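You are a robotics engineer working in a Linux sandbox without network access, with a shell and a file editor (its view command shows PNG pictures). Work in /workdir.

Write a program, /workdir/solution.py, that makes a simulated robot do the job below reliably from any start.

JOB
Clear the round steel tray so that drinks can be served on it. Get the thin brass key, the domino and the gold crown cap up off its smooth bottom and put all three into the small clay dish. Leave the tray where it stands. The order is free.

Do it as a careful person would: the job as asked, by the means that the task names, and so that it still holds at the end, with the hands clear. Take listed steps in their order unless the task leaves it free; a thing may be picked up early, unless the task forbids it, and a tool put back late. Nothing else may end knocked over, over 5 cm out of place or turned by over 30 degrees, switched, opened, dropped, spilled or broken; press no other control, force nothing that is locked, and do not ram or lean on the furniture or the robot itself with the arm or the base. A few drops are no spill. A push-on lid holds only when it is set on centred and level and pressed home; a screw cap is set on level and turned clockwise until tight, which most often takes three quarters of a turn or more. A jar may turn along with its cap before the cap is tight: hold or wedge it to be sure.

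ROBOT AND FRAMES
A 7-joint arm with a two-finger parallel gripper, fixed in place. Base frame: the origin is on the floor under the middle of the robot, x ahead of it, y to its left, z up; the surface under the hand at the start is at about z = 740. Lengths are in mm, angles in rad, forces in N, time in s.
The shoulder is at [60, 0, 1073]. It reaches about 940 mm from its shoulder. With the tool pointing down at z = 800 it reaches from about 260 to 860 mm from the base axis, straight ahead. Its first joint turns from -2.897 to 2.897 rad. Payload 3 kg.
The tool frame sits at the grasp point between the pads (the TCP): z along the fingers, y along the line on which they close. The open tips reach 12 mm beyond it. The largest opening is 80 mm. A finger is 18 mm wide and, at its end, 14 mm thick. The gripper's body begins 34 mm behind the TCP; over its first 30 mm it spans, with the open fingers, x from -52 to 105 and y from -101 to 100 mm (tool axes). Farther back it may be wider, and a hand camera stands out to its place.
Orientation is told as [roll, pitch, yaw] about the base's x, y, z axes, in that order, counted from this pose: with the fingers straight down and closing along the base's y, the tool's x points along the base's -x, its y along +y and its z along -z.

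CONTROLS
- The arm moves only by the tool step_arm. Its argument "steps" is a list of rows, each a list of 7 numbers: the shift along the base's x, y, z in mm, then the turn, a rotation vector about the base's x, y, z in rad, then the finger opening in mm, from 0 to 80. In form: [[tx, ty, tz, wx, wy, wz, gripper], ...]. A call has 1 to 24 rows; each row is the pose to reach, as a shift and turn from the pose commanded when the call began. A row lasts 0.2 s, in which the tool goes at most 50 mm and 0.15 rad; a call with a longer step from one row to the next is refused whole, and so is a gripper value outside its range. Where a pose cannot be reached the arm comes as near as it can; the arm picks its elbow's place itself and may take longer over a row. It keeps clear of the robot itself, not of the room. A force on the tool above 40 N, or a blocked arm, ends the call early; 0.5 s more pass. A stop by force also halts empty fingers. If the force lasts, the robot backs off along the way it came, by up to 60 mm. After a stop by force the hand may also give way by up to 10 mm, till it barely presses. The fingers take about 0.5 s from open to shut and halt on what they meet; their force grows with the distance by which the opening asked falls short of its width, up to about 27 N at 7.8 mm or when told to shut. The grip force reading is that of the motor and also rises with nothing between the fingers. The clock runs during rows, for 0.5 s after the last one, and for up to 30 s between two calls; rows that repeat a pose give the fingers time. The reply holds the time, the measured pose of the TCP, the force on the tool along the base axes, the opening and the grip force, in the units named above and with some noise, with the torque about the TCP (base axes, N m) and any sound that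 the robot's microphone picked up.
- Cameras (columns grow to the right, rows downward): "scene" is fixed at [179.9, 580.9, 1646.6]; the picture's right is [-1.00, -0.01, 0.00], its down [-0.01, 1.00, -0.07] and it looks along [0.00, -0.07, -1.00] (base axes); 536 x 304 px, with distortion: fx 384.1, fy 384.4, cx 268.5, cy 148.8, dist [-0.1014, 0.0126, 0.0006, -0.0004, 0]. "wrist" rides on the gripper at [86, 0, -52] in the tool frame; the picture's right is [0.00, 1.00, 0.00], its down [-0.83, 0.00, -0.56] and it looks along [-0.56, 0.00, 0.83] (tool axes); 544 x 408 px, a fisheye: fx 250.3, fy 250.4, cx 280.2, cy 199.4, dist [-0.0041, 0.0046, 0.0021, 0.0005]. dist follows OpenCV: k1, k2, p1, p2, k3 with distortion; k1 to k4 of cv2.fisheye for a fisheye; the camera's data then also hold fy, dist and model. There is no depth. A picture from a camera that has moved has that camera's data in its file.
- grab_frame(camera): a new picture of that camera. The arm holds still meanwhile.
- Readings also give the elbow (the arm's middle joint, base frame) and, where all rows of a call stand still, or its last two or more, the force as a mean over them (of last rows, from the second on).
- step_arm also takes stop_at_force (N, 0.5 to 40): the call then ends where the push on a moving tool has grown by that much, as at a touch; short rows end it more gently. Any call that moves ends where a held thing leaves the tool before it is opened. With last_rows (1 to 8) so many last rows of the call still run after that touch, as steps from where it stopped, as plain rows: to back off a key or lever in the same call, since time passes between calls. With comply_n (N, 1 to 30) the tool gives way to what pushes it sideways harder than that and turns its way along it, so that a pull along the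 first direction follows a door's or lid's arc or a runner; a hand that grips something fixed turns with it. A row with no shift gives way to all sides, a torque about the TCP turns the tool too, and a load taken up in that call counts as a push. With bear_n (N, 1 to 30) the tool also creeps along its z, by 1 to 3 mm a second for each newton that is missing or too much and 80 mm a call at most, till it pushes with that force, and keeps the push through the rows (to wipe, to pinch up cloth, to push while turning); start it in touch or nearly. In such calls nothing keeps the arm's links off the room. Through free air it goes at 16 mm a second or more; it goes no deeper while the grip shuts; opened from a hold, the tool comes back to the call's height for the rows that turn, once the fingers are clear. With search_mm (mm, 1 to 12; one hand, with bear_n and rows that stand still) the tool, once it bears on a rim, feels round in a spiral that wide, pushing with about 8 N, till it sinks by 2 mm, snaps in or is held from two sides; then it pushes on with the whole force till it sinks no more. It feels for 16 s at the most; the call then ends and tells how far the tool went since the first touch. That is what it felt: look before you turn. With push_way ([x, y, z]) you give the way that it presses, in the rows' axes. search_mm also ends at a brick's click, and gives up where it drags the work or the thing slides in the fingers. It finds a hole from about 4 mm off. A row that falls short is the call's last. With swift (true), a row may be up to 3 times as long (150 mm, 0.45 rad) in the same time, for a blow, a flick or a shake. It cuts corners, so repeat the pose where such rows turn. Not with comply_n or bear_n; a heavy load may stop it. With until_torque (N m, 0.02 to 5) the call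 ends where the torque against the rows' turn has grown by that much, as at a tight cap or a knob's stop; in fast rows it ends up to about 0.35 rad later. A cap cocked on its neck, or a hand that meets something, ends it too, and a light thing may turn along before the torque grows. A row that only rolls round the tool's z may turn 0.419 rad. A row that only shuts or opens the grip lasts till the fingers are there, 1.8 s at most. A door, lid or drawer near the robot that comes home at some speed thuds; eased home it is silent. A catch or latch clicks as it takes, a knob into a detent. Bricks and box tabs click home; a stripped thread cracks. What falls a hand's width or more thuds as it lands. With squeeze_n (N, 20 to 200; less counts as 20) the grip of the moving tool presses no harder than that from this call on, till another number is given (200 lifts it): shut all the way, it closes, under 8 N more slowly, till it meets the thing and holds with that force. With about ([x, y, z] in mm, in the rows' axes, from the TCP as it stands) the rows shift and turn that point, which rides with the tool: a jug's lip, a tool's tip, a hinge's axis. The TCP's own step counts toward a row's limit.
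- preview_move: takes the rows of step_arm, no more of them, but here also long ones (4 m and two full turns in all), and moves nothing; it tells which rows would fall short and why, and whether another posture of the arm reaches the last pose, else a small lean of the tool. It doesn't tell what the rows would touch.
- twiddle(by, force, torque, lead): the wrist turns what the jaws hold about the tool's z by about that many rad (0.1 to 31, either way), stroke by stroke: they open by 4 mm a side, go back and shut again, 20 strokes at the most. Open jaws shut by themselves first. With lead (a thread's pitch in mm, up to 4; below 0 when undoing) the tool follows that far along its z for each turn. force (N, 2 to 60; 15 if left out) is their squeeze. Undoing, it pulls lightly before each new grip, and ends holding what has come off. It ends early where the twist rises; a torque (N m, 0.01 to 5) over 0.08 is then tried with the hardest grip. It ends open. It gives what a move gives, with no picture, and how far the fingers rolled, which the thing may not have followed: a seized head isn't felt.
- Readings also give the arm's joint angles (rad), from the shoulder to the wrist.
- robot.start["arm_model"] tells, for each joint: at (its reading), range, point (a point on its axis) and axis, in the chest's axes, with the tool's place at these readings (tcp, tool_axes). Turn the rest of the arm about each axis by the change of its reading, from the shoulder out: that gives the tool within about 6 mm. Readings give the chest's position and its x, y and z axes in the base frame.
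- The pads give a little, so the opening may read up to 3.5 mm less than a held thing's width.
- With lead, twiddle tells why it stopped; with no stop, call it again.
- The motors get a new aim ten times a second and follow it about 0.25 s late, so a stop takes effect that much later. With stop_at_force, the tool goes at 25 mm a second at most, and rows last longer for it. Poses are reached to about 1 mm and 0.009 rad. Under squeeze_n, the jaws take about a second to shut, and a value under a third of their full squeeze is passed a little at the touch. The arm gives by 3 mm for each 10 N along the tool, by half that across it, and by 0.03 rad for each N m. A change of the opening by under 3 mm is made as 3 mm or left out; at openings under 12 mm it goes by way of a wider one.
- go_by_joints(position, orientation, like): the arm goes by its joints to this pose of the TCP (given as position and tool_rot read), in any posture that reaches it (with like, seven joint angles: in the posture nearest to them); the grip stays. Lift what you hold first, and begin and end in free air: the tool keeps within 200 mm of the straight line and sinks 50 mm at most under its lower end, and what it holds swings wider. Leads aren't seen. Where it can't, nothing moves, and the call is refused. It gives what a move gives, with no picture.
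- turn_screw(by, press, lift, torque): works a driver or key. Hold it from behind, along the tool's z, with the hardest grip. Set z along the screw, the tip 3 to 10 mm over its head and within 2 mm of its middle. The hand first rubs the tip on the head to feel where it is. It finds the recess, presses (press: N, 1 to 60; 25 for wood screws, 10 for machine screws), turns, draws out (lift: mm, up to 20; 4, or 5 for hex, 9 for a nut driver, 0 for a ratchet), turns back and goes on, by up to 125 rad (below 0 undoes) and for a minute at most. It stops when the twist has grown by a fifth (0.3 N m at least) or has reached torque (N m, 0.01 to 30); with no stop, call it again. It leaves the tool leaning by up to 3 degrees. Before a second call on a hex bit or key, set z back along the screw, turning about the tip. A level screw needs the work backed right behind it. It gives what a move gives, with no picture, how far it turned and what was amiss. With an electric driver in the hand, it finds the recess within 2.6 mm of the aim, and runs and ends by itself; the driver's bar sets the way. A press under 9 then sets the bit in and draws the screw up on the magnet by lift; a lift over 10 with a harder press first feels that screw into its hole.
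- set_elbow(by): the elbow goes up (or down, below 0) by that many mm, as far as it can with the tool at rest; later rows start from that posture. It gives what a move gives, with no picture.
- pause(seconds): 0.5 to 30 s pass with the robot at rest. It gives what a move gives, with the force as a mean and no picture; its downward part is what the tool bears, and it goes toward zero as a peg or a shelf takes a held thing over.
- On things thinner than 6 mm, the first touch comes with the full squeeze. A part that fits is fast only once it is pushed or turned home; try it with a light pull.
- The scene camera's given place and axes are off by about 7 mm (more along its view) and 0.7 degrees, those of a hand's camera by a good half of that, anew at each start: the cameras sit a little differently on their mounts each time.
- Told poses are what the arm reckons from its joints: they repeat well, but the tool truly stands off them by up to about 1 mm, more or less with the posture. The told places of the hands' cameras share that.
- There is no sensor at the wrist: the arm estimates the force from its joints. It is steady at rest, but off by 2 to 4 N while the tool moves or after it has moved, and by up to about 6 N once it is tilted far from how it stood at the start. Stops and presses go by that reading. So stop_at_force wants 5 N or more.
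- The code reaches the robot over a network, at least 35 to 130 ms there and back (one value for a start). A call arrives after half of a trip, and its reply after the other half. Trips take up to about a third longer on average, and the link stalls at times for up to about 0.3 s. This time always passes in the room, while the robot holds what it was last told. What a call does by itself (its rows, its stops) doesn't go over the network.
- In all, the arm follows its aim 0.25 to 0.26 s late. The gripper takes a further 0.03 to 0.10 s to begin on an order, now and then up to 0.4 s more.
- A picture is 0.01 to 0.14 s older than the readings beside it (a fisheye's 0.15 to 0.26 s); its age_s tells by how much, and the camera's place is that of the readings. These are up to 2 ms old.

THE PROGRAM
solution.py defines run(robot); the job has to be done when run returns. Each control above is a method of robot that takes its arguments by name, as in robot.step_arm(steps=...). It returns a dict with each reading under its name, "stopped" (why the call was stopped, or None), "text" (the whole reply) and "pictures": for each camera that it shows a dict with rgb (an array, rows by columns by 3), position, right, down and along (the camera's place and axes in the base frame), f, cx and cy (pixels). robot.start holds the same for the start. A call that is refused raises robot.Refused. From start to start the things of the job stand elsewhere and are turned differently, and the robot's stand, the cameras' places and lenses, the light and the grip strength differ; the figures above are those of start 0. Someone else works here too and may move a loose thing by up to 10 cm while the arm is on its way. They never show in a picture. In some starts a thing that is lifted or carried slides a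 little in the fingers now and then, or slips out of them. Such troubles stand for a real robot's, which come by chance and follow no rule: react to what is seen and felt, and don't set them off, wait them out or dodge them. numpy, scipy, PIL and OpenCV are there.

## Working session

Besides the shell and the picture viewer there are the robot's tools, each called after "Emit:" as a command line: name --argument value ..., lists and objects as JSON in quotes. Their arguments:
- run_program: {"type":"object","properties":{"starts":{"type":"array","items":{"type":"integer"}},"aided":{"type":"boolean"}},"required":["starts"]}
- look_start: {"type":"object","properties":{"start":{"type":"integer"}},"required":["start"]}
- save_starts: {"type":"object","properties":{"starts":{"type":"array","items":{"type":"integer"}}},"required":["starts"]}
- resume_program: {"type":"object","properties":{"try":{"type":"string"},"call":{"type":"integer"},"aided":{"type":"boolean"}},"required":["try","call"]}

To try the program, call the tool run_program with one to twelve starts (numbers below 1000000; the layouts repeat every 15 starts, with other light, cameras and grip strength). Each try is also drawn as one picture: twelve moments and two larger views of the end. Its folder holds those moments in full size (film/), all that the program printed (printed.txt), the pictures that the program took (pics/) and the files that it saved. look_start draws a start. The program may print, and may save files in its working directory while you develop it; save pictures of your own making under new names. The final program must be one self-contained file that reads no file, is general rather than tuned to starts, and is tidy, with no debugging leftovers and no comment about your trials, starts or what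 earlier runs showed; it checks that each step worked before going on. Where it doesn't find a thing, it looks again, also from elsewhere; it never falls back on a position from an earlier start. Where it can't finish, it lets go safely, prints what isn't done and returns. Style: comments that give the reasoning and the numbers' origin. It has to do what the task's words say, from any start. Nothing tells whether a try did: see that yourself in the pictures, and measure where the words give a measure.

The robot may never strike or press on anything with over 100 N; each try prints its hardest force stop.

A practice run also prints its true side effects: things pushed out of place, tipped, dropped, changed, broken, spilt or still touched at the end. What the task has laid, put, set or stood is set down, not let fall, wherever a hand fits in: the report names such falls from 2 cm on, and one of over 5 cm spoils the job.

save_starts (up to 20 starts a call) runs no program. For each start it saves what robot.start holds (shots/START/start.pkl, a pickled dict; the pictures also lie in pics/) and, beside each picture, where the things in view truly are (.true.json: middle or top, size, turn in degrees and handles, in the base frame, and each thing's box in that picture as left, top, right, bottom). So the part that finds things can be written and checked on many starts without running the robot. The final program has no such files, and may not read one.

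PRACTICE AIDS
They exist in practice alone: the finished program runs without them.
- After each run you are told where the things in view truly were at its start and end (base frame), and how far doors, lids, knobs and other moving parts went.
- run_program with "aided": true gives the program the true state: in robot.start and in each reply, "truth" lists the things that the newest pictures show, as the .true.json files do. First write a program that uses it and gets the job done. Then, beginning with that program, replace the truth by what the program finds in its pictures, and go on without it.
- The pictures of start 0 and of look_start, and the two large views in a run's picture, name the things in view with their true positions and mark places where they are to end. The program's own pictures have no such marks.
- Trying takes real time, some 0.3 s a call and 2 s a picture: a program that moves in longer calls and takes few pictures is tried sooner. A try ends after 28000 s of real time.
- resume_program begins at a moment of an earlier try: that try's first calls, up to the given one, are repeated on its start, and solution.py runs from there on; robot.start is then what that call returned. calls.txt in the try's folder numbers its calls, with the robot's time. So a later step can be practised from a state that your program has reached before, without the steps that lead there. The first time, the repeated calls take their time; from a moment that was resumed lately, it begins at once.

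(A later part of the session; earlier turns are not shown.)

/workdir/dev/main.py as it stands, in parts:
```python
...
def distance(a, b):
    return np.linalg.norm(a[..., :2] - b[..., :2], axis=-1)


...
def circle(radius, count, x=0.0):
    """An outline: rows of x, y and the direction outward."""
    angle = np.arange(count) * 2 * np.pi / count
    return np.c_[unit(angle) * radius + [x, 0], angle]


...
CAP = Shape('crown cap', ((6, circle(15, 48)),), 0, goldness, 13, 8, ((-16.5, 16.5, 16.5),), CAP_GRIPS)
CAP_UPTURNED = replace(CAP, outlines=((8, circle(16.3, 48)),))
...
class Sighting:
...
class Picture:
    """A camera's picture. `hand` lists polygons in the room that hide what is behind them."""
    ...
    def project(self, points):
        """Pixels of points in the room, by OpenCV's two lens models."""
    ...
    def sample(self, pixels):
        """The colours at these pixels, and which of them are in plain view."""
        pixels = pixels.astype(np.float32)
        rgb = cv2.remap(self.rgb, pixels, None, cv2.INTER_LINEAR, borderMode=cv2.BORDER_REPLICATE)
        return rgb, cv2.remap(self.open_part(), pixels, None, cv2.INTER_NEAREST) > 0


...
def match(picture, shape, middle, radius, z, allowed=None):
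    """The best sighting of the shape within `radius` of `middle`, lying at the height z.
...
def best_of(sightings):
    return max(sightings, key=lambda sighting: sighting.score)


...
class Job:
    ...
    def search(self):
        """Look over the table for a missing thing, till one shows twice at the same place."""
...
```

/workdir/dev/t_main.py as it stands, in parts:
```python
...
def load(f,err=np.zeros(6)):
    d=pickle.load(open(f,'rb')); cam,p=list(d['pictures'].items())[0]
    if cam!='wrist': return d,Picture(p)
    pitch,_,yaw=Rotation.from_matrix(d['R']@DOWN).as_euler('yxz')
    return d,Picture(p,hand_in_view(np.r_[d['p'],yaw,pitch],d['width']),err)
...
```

Emit:
run_program --starts '[13,4,9,12,11,2]'

```text
start 13: the program ran to its end; ended at 150 s after 105 calls; force stops 0; side effects: none; picture: runs/012_start13/film.png
truly, at the start (base frame, mm): domino middle [310.0, 791.0, 749.0], turned 45.0 degrees; small clay dish middle [565.0, 596.0, 757.0], turned 28.0 degrees; crown cap middle [396.0, 778.0, 748.0], turned 45.0 degrees; door key middle [353.0, 707.0, 745.0], turned 45.0 degrees
truly, at the end (base frame, mm): domino middle [566.0, 621.0, 751.0], turned 30.0 degrees; small clay dish middle [565.0, 596.0, 757.0], turned 28.0 degrees; crown cap middle [583.0, 575.0, 750.0], turned -47.0 degrees; door key middle [544.0, 591.0, 747.0], turned 14.0 degrees; round tray middle [346.0, 756.0, 763.0], turned 45.0 degrees
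 10 cal [-4.6  3.1  3.4] [-0.1 -0.5  0.3]
 14 dish [563.1 596. ]: 
 19 tray [345.7 756.3]: dom [310.3 792.3] 45 z744 s0.66; cro [394.9 778.7] 0 z744 s0.45; key [343.5 697.5] 45 z744 s0.53
 26   grasp key [343.5 697.5 756. ] turn 157 pitch 0 cost 9.5
 32   touch 0.0 w 31.8
 38   place [531.2 587.6 758. ] turn 144 pitch 0 rel [-31.9  -8.5]
 43   touch 0.3 w 22.0
 50 dish [563.4 596. ]: key [530.5 588.4] 18 z746 s0.36
 54 tray [346.3 756.3]: dom [310.3 792. ] 45 z744 s0.65; cro [394.6 778.7] 0 z744 s0.42
Looking again: the crown cap is not where it was seen.
 61 tray [345.7 756.3]: dom [309.9 792.3] 45 z744 s0.63; cro* [309.2 729.8] 0 z744 s0.48
 66   grasp cro [309.2 729.8 756. ] turn 154 pitch 0 cost -0.3
 73   touch 0.4 w 47.6
 80   place [582.4 576.9 758. ] turn 87 pitch 0 rel [ 19.  -19.2]
 85   touch 0.4 w 32.5
 92 dish [563.4 596.5]: key [530.5 588.5] 18 z746 s0.34; cro [582.2 578.9] 0 z746 s0.43
 97 tray [346.3 755.7]: dom [310.5 792.1] 45 z744 s0.65
102   drag dom [314.  794.7 768.4] turn 145 pitch 20 cost 1.8
108   touch 0.1 w 0.0
114 tray [345.7 756.3]: dom [294.5 738. ] 45 z744 s0.40
119   grasp dom [294.5 738.  756. ] turn 153 pitch 0 cost -2.5
126   touch 0.1 w 36.0
133   place [565.  620.5 760.9] turn 159 pitch 8 rel [ 3.1 24.8]
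137   touch 0.6 w 21.3
143 dish [563.1 596.5]: key [530.5 588.6] 15 z746 s0.40; cro* [583.1 576.7] 0 z746 s0.41; dom [565.9 621.6] 30 z746 s0.58
148 tray [346.3 756.3]: 
Done: the key, the domino and the crown cap lie in the dish.

start 4: the program ran to its end; ended at 142 s after 90 calls; force stops 0; side effects: none; picture: runs/012_start4/film.png
truly, at the start (base frame, mm): domino middle [29.0, 651.0, 749.0], turned 45.0 degrees; small clay dish middle [321.0, 285.0, 757.0], turned 34.0 degrees; crown cap middle [115.0, 638.0, 748.0], turned 45.0 degrees; door key middle [72.0, 567.0, 745.0], turned 45.0 degrees; round tray middle [64.0, 616.0, 763.0], turned 45.0 degrees
truly, at the end (base frame, mm): domino middle [329.0, 312.0, 751.0], turned -107.0 degrees; small clay dish middle [321.0, 285.0, 757.0], turned 34.0 degrees; crown cap middle [338.0, 264.0, 750.0], turned -48.0 degrees; door key middle [301.0, 280.0, 747.0], turned 13.0 degrees; round tray middle [64.0, 616.0, 763.0], turned 45.0 degrees
 12 cal [-0.9 -0.9  0.8] [ 0.6  0.2 -0.1]
 17 dish [320.  283.6]: 
 22 tray [ 66.3 615.4]: cro [115.4 637.9] 0 z744 s0.48; dom [ 30.3 651.2] 45 z744 s0.63; key [ 63.3 556.1] 45 z744 s0.57
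 29   grasp key [ 63.3 556.1 756. ] turn 135 pitch 0 cost 10.7
 36   touch 0.2 w 31.5
 44   place [287.8 276.5 758. ] turn 142 pitch 0 rel [-32.2  -7.1]
 48   touch 0.4 w 21.9
 55 dish [320.3 283.3]: key [288.  275.9] 15 z746 s0.58
 60 tray [ 66.3 615.4]: cro [115.  638.1] 0 z744 s0.56; dom [ 29.9 651.2] 45 z744 s0.62
 66   grasp cro [115.  638.1 756. ] turn 140 pitch 0 cost -0.1
 72   touch 0.3 w 46.9
 80   place [338.5 263.4 758. ] turn 89 pitch 0 rel [ 18.2 -19.9]
 85   touch 0.4 w 32.7
 93 dish [320.3 283.3]: key [288.2 276. ] 16 z746 s0.57; cro* [338. 264.] 0 z746 s0.34
 98 tray [ 66.3 615.4]: dom [ 30.3 651.2] 45 z744 s0.63
104   grasp dom [ 30.3 651.2 756. ] turn 132 pitch 0 cost -2.1
110   touch 0.4 w 35.6
120   place [329.4 311.9 758. ] turn 23 pitch 0 rel [ 9.1 28.6]
124   touch 0.5 w 21.2
135 dish [320.  283.6]: key [287.6 276. ] 14 z746 s0.57; cro* [337.  264.8] 0 z746 s0.36; dom [329.6 312.2] 74 z746 s0.58
140 tray [ 65.7 616.4]: 
Done: the key, the domino and the crown cap lie in the dish.

start 9: the program ran to its end; ended at 173 s after 116 calls; force stops 0; side effects: none; picture: runs/012_start9/film.png
truly, at the start (base frame, mm): domino middle [161.0, 783.0, 749.0], turned 45.0 degrees; small clay dish middle [262.0, 343.0, 757.0], turned -111.0 degrees; crown cap middle [247.0, 770.0, 748.0], turned 45.0 degrees; door key middle [204.0, 699.0, 745.0], turned 45.0 degrees
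truly, at the end (base frame, mm): domino middle [265.0, 375.0, 751.0], turned -96.0 degrees; small clay dish middle [262.0, 343.0, 757.0], turned -111.0 degrees; crown cap middle [284.0, 330.0, 750.0], turned -35.0 degrees; door key middle [246.0, 337.0, 747.0], turned 26.0 degrees; round tray middle [196.0, 748.0, 763.0], turned 45.0 degrees
 12 cal [-2.   4.3 -6.3] [-0.1  0.   0.2]
 19 dish [263.6 343.9]: 
 24 tray [198.1 747.2]: dom [162.3 783.1] 45 z744 s0.61; cro* [247.2 768.5] 0 z744 s0.38; key [195.2 688.2] 44 z744 s0.53
 31   grasp key [195.2 688.2 756. ] turn 145 pitch 0 cost 10.8
 37   touch -0.2 w 31.9
 45   place [233.6 330.2 758. ] turn 142 pitch 0 rel [-30.1 -13.6]
 49   touch -0.1 w 22.0
 55 dish [263.1 343.9]: key [233.7 330. ] 27 z746 s0.57
 60 tray [198.1 747.9]: dom [162.5 784. ] 45 z744 s0.63; cro [247.8 769.8] 0 z744 s0.40
 66   drag cro [252.9 774.3 765.4] turn 145 pitch 10 cost 1.0
 71   touch -0.8 w 0.0
Looking again: the arm fell short.
 78 tray [197.5 747.2]: dom [162.3 783.6] 45 z744 s0.63; cro [238.8 755.7] 0 z744 s0.40
 83   grasp cro [238.8 755.7 756. ] turn 148 pitch 0 cost -0.4
 90   touch -0.3 w 47.1
 98   place [285.1 328.1 758. ] turn 89 pitch 0 rel [ 22.  -15.7]
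102   touch 0.2 w 32.8
110 dish [263.4 344.1]: key [233.9 330.4] 28 z746 s0.57; cro* [283.5 329.6] 0 z746 s0.35
115 tray [198.1 747.9]: dom [162.3 783.6] 45 z744 s0.63
120   drag dom [166.9 788.6 767.4] turn 145 pitch 10 cost 1.0
125   touch -0.4 w 0.0
Looking again: the arm fell short.
132 tray [197.5 747.2]: dom [152.5 768.4] 45 z744 s0.62
136   grasp dom [152.5 768.4 756. ] turn 142 pitch 0 cost -2.4
143   touch -0.5 w 36.0
151   place [266.4 374.  758. ] turn 23 pitch 0 rel [ 2.9 29.9]
155   touch 0.0 w 21.3
165 dish [263.1 343.9]: key [233.8 330.2] 27 z746 s0.58; cro [282.2 327.7] 0 z746 s0.34; dom [265.7 374.2] 84 z746 s0.58
171 tray [198.1 747.2]: 
Done: the key, the domino and the crown cap lie in the dish.

start 12: the program ran to its end; ended at 186 s after 122 calls; force stops 0; side effects: none; picture: runs/012_start12/film.png
truly, at the start (base frame, mm): domino middle [121.0, 818.0, 749.0], turned 45.0 degrees; small clay dish middle [227.0, 513.0, 757.0], turned -147.0 degrees; crown cap middle [207.0, 805.0, 748.0], turned 45.0 degrees; door key middle [164.0, 733.0, 745.0], turned 45.0 degrees
truly, at the end (base frame, mm): domino middle [225.0, 545.0, 751.0], turned -83.0 degrees; small clay dish middle [227.0, 513.0, 757.0], turned -147.0 degrees; crown cap middle [253.0, 504.0, 750.0], turned 0.0 degrees; door key middle [214.0, 503.0, 747.0], turned 36.0 degrees; round tray middle [156.0, 783.0, 763.0], turned 45.0 degrees
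 12 cal [-1.6  1.3  7.5] [ 0.1 -0.1  0.3]
 19 dish [228.1 513.9]: 
 24 tray [156.9 782.4]: key [153.5 723.3] 45 z744 s0.52; cro [205.6 804.9] 0 z744 s0.54; dom [120.9 818.4] 45 z744 s0.66
Looking again: the key is not where it was seen.
 33 tray [156.3 781.8]: key [131.7 755.4] 62 z744 s0.55; cro [205.4 804.5] 0 z744 s0.53; dom [120.7 818.2] 45 z744 s0.66
 40   grasp key [131.7 755.4 756. ] turn 157 pitch 0 cost -2.3
 47   touch 0.2 w 36.1
 54   place [201.8 494.1 758. ] turn 143 pitch 0 rel [-26.4 -19.8]
 59   touch 0.3 w 21.8
 65 dish [228.1 513.9]: key [201.9 494.9] 36 z746 s0.57
 70 tray [156.3 782.4]: dom [120.9 818.7] 45 z744 s0.65; cro [205.8 805.2] 0 z744 s0.52
 76   drag cro [208.9 808.2 766.4] turn 145 pitch 20 cost 1.8
 82   touch -0.4 w 0.0
Looking again: the arm fell short.
 90 tray [156.3 782.4]: dom [120.5 818.7] 45 z744 s0.65; cro [182.2 763.7] 0 z744 s0.40
 96   grasp cro [182.2 763.7 756. ] turn 144 pitch 0 cost -0.2
102   touch 0.0 w 46.8
109   place [253.  503.3 758. ] turn 88 pitch 0 rel [ 24.8 -10.6]
114   touch 1.5 w 32.5
121 dish [228.1 513.9]: key [202.  495.1] 36 z746 s0.54; cro* [252.5 504.2] 0 z746 s0.37
126 tray [156.9 782.4]: dom [120.7 818.8] 45 z744 s0.65
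132   drag dom [123.4 822.2 768.4] turn 145 pitch 20 cost 1.8
137   touch 0.1 w 0.0
144 tray [156.9 782.4]: dom [107.7 772.8] 45 z744 s0.47
149   grasp dom [107.7 772.8 756. ] turn 139 pitch 0 cost -2.3
156   touch 0.3 w 35.9
164   place [224.6 543.7 758. ] turn 24 pitch 0 rel [-3.6 29.8]
168   touch 0.2 w 21.1
179 dish [228.4 513.9]: key [202.  495.2] 36 z746 s0.54; cro* [253.  504.2] 0 z746 s0.38; dom [224.6 545. ] 98 z746 s0.60
184 tray [156.9 783.1]: 
Done: the key, the domino and the crown cap lie in the dish.

start 11: the program ran to its end; ended at 171 s after 108 calls; force stops 0; side effects: none; picture: runs/012_start11/film.png
truly, at the start (base frame, mm): domino middle [22.0, 573.0, 749.0], turned 45.0 degrees; small clay dish middle [406.0, 309.0, 757.0], turned 166.0 degrees; crown cap middle [108.0, 560.0, 748.0], turned 45.0 degrees; door key middle [65.0, 489.0, 745.0], turned 45.0 degrees; round tray middle [57.0, 538.0, 763.0], turned 45.0 degrees
truly, at the end (base frame, mm): domino middle [421.0, 337.0, 751.0], turned -114.0 degrees; small clay dish middle [406.0, 309.0, 757.0], turned 166.0 degrees; crown cap middle [426.0, 287.0, 750.0], turned -54.0 degrees; door key middle [389.0, 307.0, 747.0], turned 7.0 degrees; round tray middle [56.0, 540.0, 763.0], turned 45.0 degrees
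 12 cal [-1.9  1.8  4.9] [ 0.4 -0.2 -0.2]
 17 dish [408.5 307.8]: 
 23 tray [ 58.3 537. ]: cro [108.1 560.2] 0 z744 s0.54; dom [ 23.2 573.4] 45 z744 s0.63; key [ 56.1 478.6] 44 z744 s0.56
Looking again: the key is not where it was seen.
 32 tray [ 58.9 537.6]: cro [108.1 557.9] 0 z744 s0.41; dom [ 23.1 573.4] 45 z744 s0.62; key [  8.9 496. ] 78 z744 s0.58
 39   drag key [  8.9 496.  758.4] turn 145 pitch 0 cost 0.1
 44   touch 0.0 w 0.0
 50 tray [ 59.5 538.2]: cro [108.3 559.9] 0 z744 s0.48; dom [ 23.3 573.5] 45 z744 s0.63; key [ 26.7 497.4] 78 z744 s0.57
 57   grasp key [ 26.7 497.4 756. ] turn 164 pitch 0 cost -2.1
 64   touch 0.2 w 36.0
 72   place [375.7 304.1 758. ] turn 143 pitch 0 rel [-32.8  -3.7]
 76   touch 0.1 w 21.9
 82 dish [408.9 307.8]: key [376.3 304. ] 9 z746 s0.55
 88 tray [ 58.9 537.6]: cro [108.5 559.9] 0 z744 s0.52; dom [ 23.5 573.4] 45 z744 s0.64
 94   grasp cro [108.5 559.9 756. ] turn 140 pitch 0 cost -0.1
100   touch 0.0 w 46.9
108   place [425.  286.1 758. ] turn 88 pitch 0 rel [ 16.  -21.7]
113   touch 0.5 w 32.7
120 dish [408.6 307.5]: key [376.1 303.7] 9 z746 s0.55; cro [426.6 287.4] 0 z746 s0.39
126 tray [ 59.5 538.2]: dom [ 23.5 573.6] 45 z744 s0.63
131   grasp dom [ 23.5 573.6 756. ] turn 131 pitch 0 cost -2.1
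138   touch -0.1 w 35.7
148   place [420.7 335.  758. ] turn 24 pitch 0 rel [12.  27.5]
152   touch 0.2 w 21.1
163 dish [408.9 307.8]: key [376.2 304. ] 9 z746 s0.54; cro [426.3 287.5] 0 z746 s0.40; dom [421.5 336.1] 66 z746 s0.59
168 tray [ 57.2 539.9]: 
Done: the key, the domino and the crown cap lie in the dish.

start 2: the program ran to its end; ended at 134 s after 89 calls; force stops 0; side effects: none; picture: runs/012_start2/film.png
truly, at the start (base frame, mm): domino middle [173.0, 766.0, 749.0], turned 45.0 degrees; small clay dish middle [429.0, 566.0, 757.0], turned -55.0 degrees; crown cap middle [258.0, 753.0, 748.0], turned 45.0 degrees; door key middle [215.0, 682.0, 745.0], turned 45.0 degrees
truly, at the end (base frame, mm): domino middle [433.0, 599.0, 751.0], turned -98.0 degrees; small clay dish middle [429.0, 566.0, 757.0], turned -55.0 degrees; crown cap middle [448.0, 552.0, 750.0], turned -38.0 degrees; door key middle [411.0, 562.0, 747.0], turned 22.0 degrees; round tray middle [207.0, 732.0, 763.0], turned 45.0 degrees
 12 cal [-0.5 -4.  -6.5] [ 0.8 -0.3 -0.1]
 16 dish [428.1 568.1]: 
 21 tray [208.4 731.9]: cro [258.2 753.9] 0 z744 s0.48; key [205.1 672.5] 44 z744 s0.54; dom [173.1 767.7] 45 z744 s0.64
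 28   grasp key [205.1 672.5 756. ] turn 146 pitch 0 cost 11.8
 34   touch 0.4 w 31.4
 41   place [397.5 555.8 758. ] turn 143 pitch 0 rel [-30.6 -12.4]
 45   touch 0.4 w 21.8
 51 dish [427.8 567.9]: key [397.8 556.9] 20 z746 s0.56
 56 tray [208.4 731.3]: cro [258.3 753.2] 0 z744 s0.42; dom [173.2 767.5] 45 z744 s0.66
 62   grasp cro [258.3 753.2 756. ] turn 150 pitch 0 cost -0.4
 68   touch 0.4 w 46.7
 76   place [449.1 551.2 758. ] turn 87 pitch 0 rel [ 21.3 -16.6]
 80   touch 0.6 w 32.6
 88 dish [428.1 567.9]: key [397.9 556.9] 21 z746 s0.56; cro [447.7 554.1] 0 z746 s0.37
 93 tray [208.4 732.3]: dom [172.8 767.8] 45 z744 s0.66
 98   grasp dom [172.8 767.8 756. ] turn 143 pitch 0 cost -2.4
104   touch 0.5 w 35.6
112   place [432.3 597.6 758. ] turn 24 pitch 0 rel [ 4.2 29.7]
117   touch 0.6 w 21.1
127 dish [427.8 568.1]: key [397.9 557.2] 22 z746 s0.55; cro [447.2 554.1] 0 z746 s0.43; dom [433.2 600.1] 82 z746 s0.60
132 tray [208.4 732.3]: 
Done: the key, the domino and the crown cap lie in the dish.
```

```bash
cd /workdir; sed -n '86,104p' runs/012_start11/calls.txt | cut -c1-260; python3 - <<'EOF'
import cv2,glob,numpy as np
fs=sorted(glob.glob('runs/012_start13/pics/*wrist.png')); print([f[-13:-10] for f in fs])
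fs=fs[4:20]+sorted(glob.glob('runs/012_start11/pics/*wrist.png'))[-4:]
ims=[]
for f in fs:
    m=cv2.imread(f); cv2.putText(m,f[9:16]+' '+f[-13:-10],(5,400),0,0.7,(0,255,0),2); ims.append(cv2.resize(m,None,fx=.75,fy=.75,interpolation=cv2.INTER_AREA))
while len(ims)%5: ims.append(ims[0]*0)
cv2.imwrite('m.png',np.vstack([np.hstack(ims[i:i+5]) for i in range(0,len(ims),5)]))
EOF
```

```text
86 131.3 s grab_frame
87 132.6 s step_arm
88 135.2 s step_arm
89 137.8 s step_arm
90 139.2 s step_arm
91 141.0 s step_arm
92 141.5 s preview_move
93 146.1 s step_arm
94 147.5 s step_arm
95 147.6 s grab_frame
96 149.6 s step_arm
97 152.3 s step_arm
98 153.5 s step_arm
99 154.9 s step_arm
100 156.7 s step_arm
101 156.8 s preview_move
102 161.4 s step_arm
103 162.6 s step_arm
104 162.7 s grab_frame
['000', '004', '008', '012', '016', '020', '025', '035', '045', '048', '053', '056', '061', '071', '081', '085', '090', '099', '103', '113', '123', '126']
```

View /workdir/m.png

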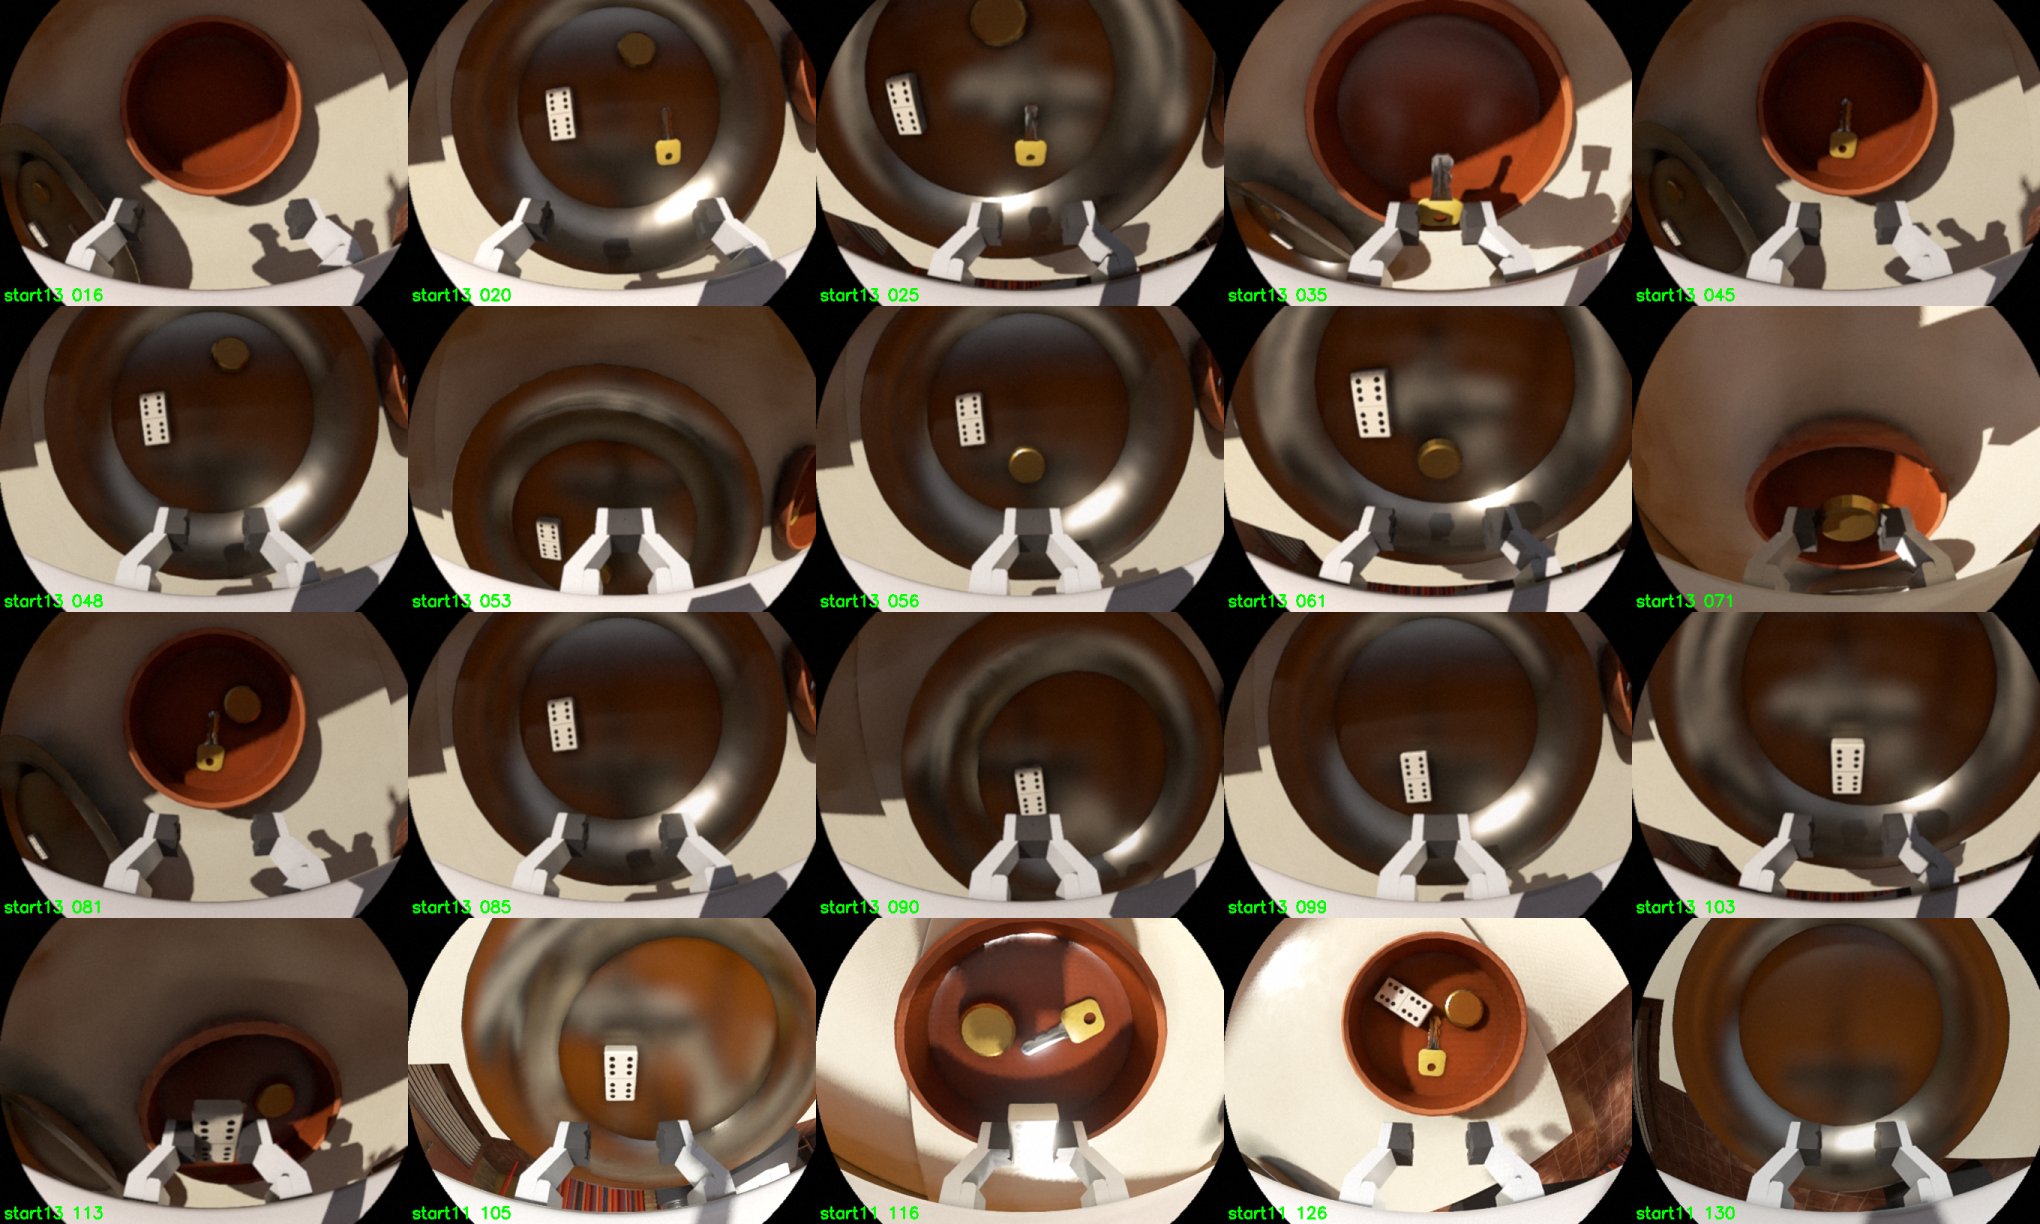

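```bash
cd /workdir; cat > dev/t_cap.py <<'EOF'
from t_main import *
import json,re
data=[]
for run in sorted(glob.glob('runs/012_*')+glob.glob('runs/011_*')):
    txt=open(run+'/printed.txt').read()
    m=re.search(r'cal \[(.*?)\] \[(.*?)\]',txt); err=np.r_[np.array(m[1].split(),float),np.radians(np.array(m[2].split(),float))]
    caps={(round(float(a)/6),round(float(b)/6),z):(np.array([float(a),float(b)]),int(z)) for a,b,z in re.findall(r'cro\*? \[ *([\d.]+) +([\d.]+) *\] 0 z(\d+)',txt)}
    for f in sorted(glob.glob(run+'/pics/*wrist.png')):
        d=json.load(open(f[:-3]+'json')); d={k:(np.array(v) if isinstance(v,list) else v) for k,v in d.items()}
        d['rgb']=cv2.imread(f)[:,:,::-1]; p=Picture(d,(),err)
        if not 895<p.position[2]<925: continue
        best=best_of([match(p,sh,xy,6,z) for xy,z in caps.values() if distance(xy,p.position)<110 for sh in (CAP,CAP_UPTURNED)]+[Sighting(CAP,np.zeros(2),0)])
        if best.score>0.3: data.append((p,best.xy,best.z))
print(len(data)); data=data[::2]
for h in (2,4,6,8):
    o=[]
    for r in (14,14.5,15,15.5,16,16.5,17):
        sh=replace(CAP,outlines=((h,circle(r,48)),)); S=np.array([match(p,sh,xy,6,z).score for p,xy,z in data]); o.append('%.2f/%.2f'%(S.mean(),np.percentile(S,10)))
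    print(h,*o)
ims=[]
for p,xy,z in data[:32]:
    g=xy+(np.dstack(np.indices((200,200))[::-1])-100)*0.25
    ims.append(p.sample(p.project(np.dstack([g,np.full((200,200),z+6)])))[0][:,:,::-1].astype(np.uint8))
while len(ims)%8: ims.append(ims[0]*0)
cv2.imwrite('m.png',np.vstack([np.hstack(ims[i:i+8]) for i in range(0,len(ims),8)]))
EOF
python3 dev/t_cap.py
```

```text
75
2 0.31/0.23 0.37/0.29 0.41/0.35 0.43/0.34 0.48/0.35 0.44/0.33 0.34/0.29
4 0.33/0.25 0.38/0.32 0.41/0.36 0.45/0.35 0.47/0.34 0.40/0.32 0.31/0.26
6 0.35/0.28 0.40/0.36 0.42/0.34 0.47/0.35 0.45/0.33 0.36/0.31 0.29/0.22
8 0.37/0.31 0.40/0.35 0.44/0.34 0.48/0.35 0.42/0.33 0.32/0.27 0.28/0.19
```

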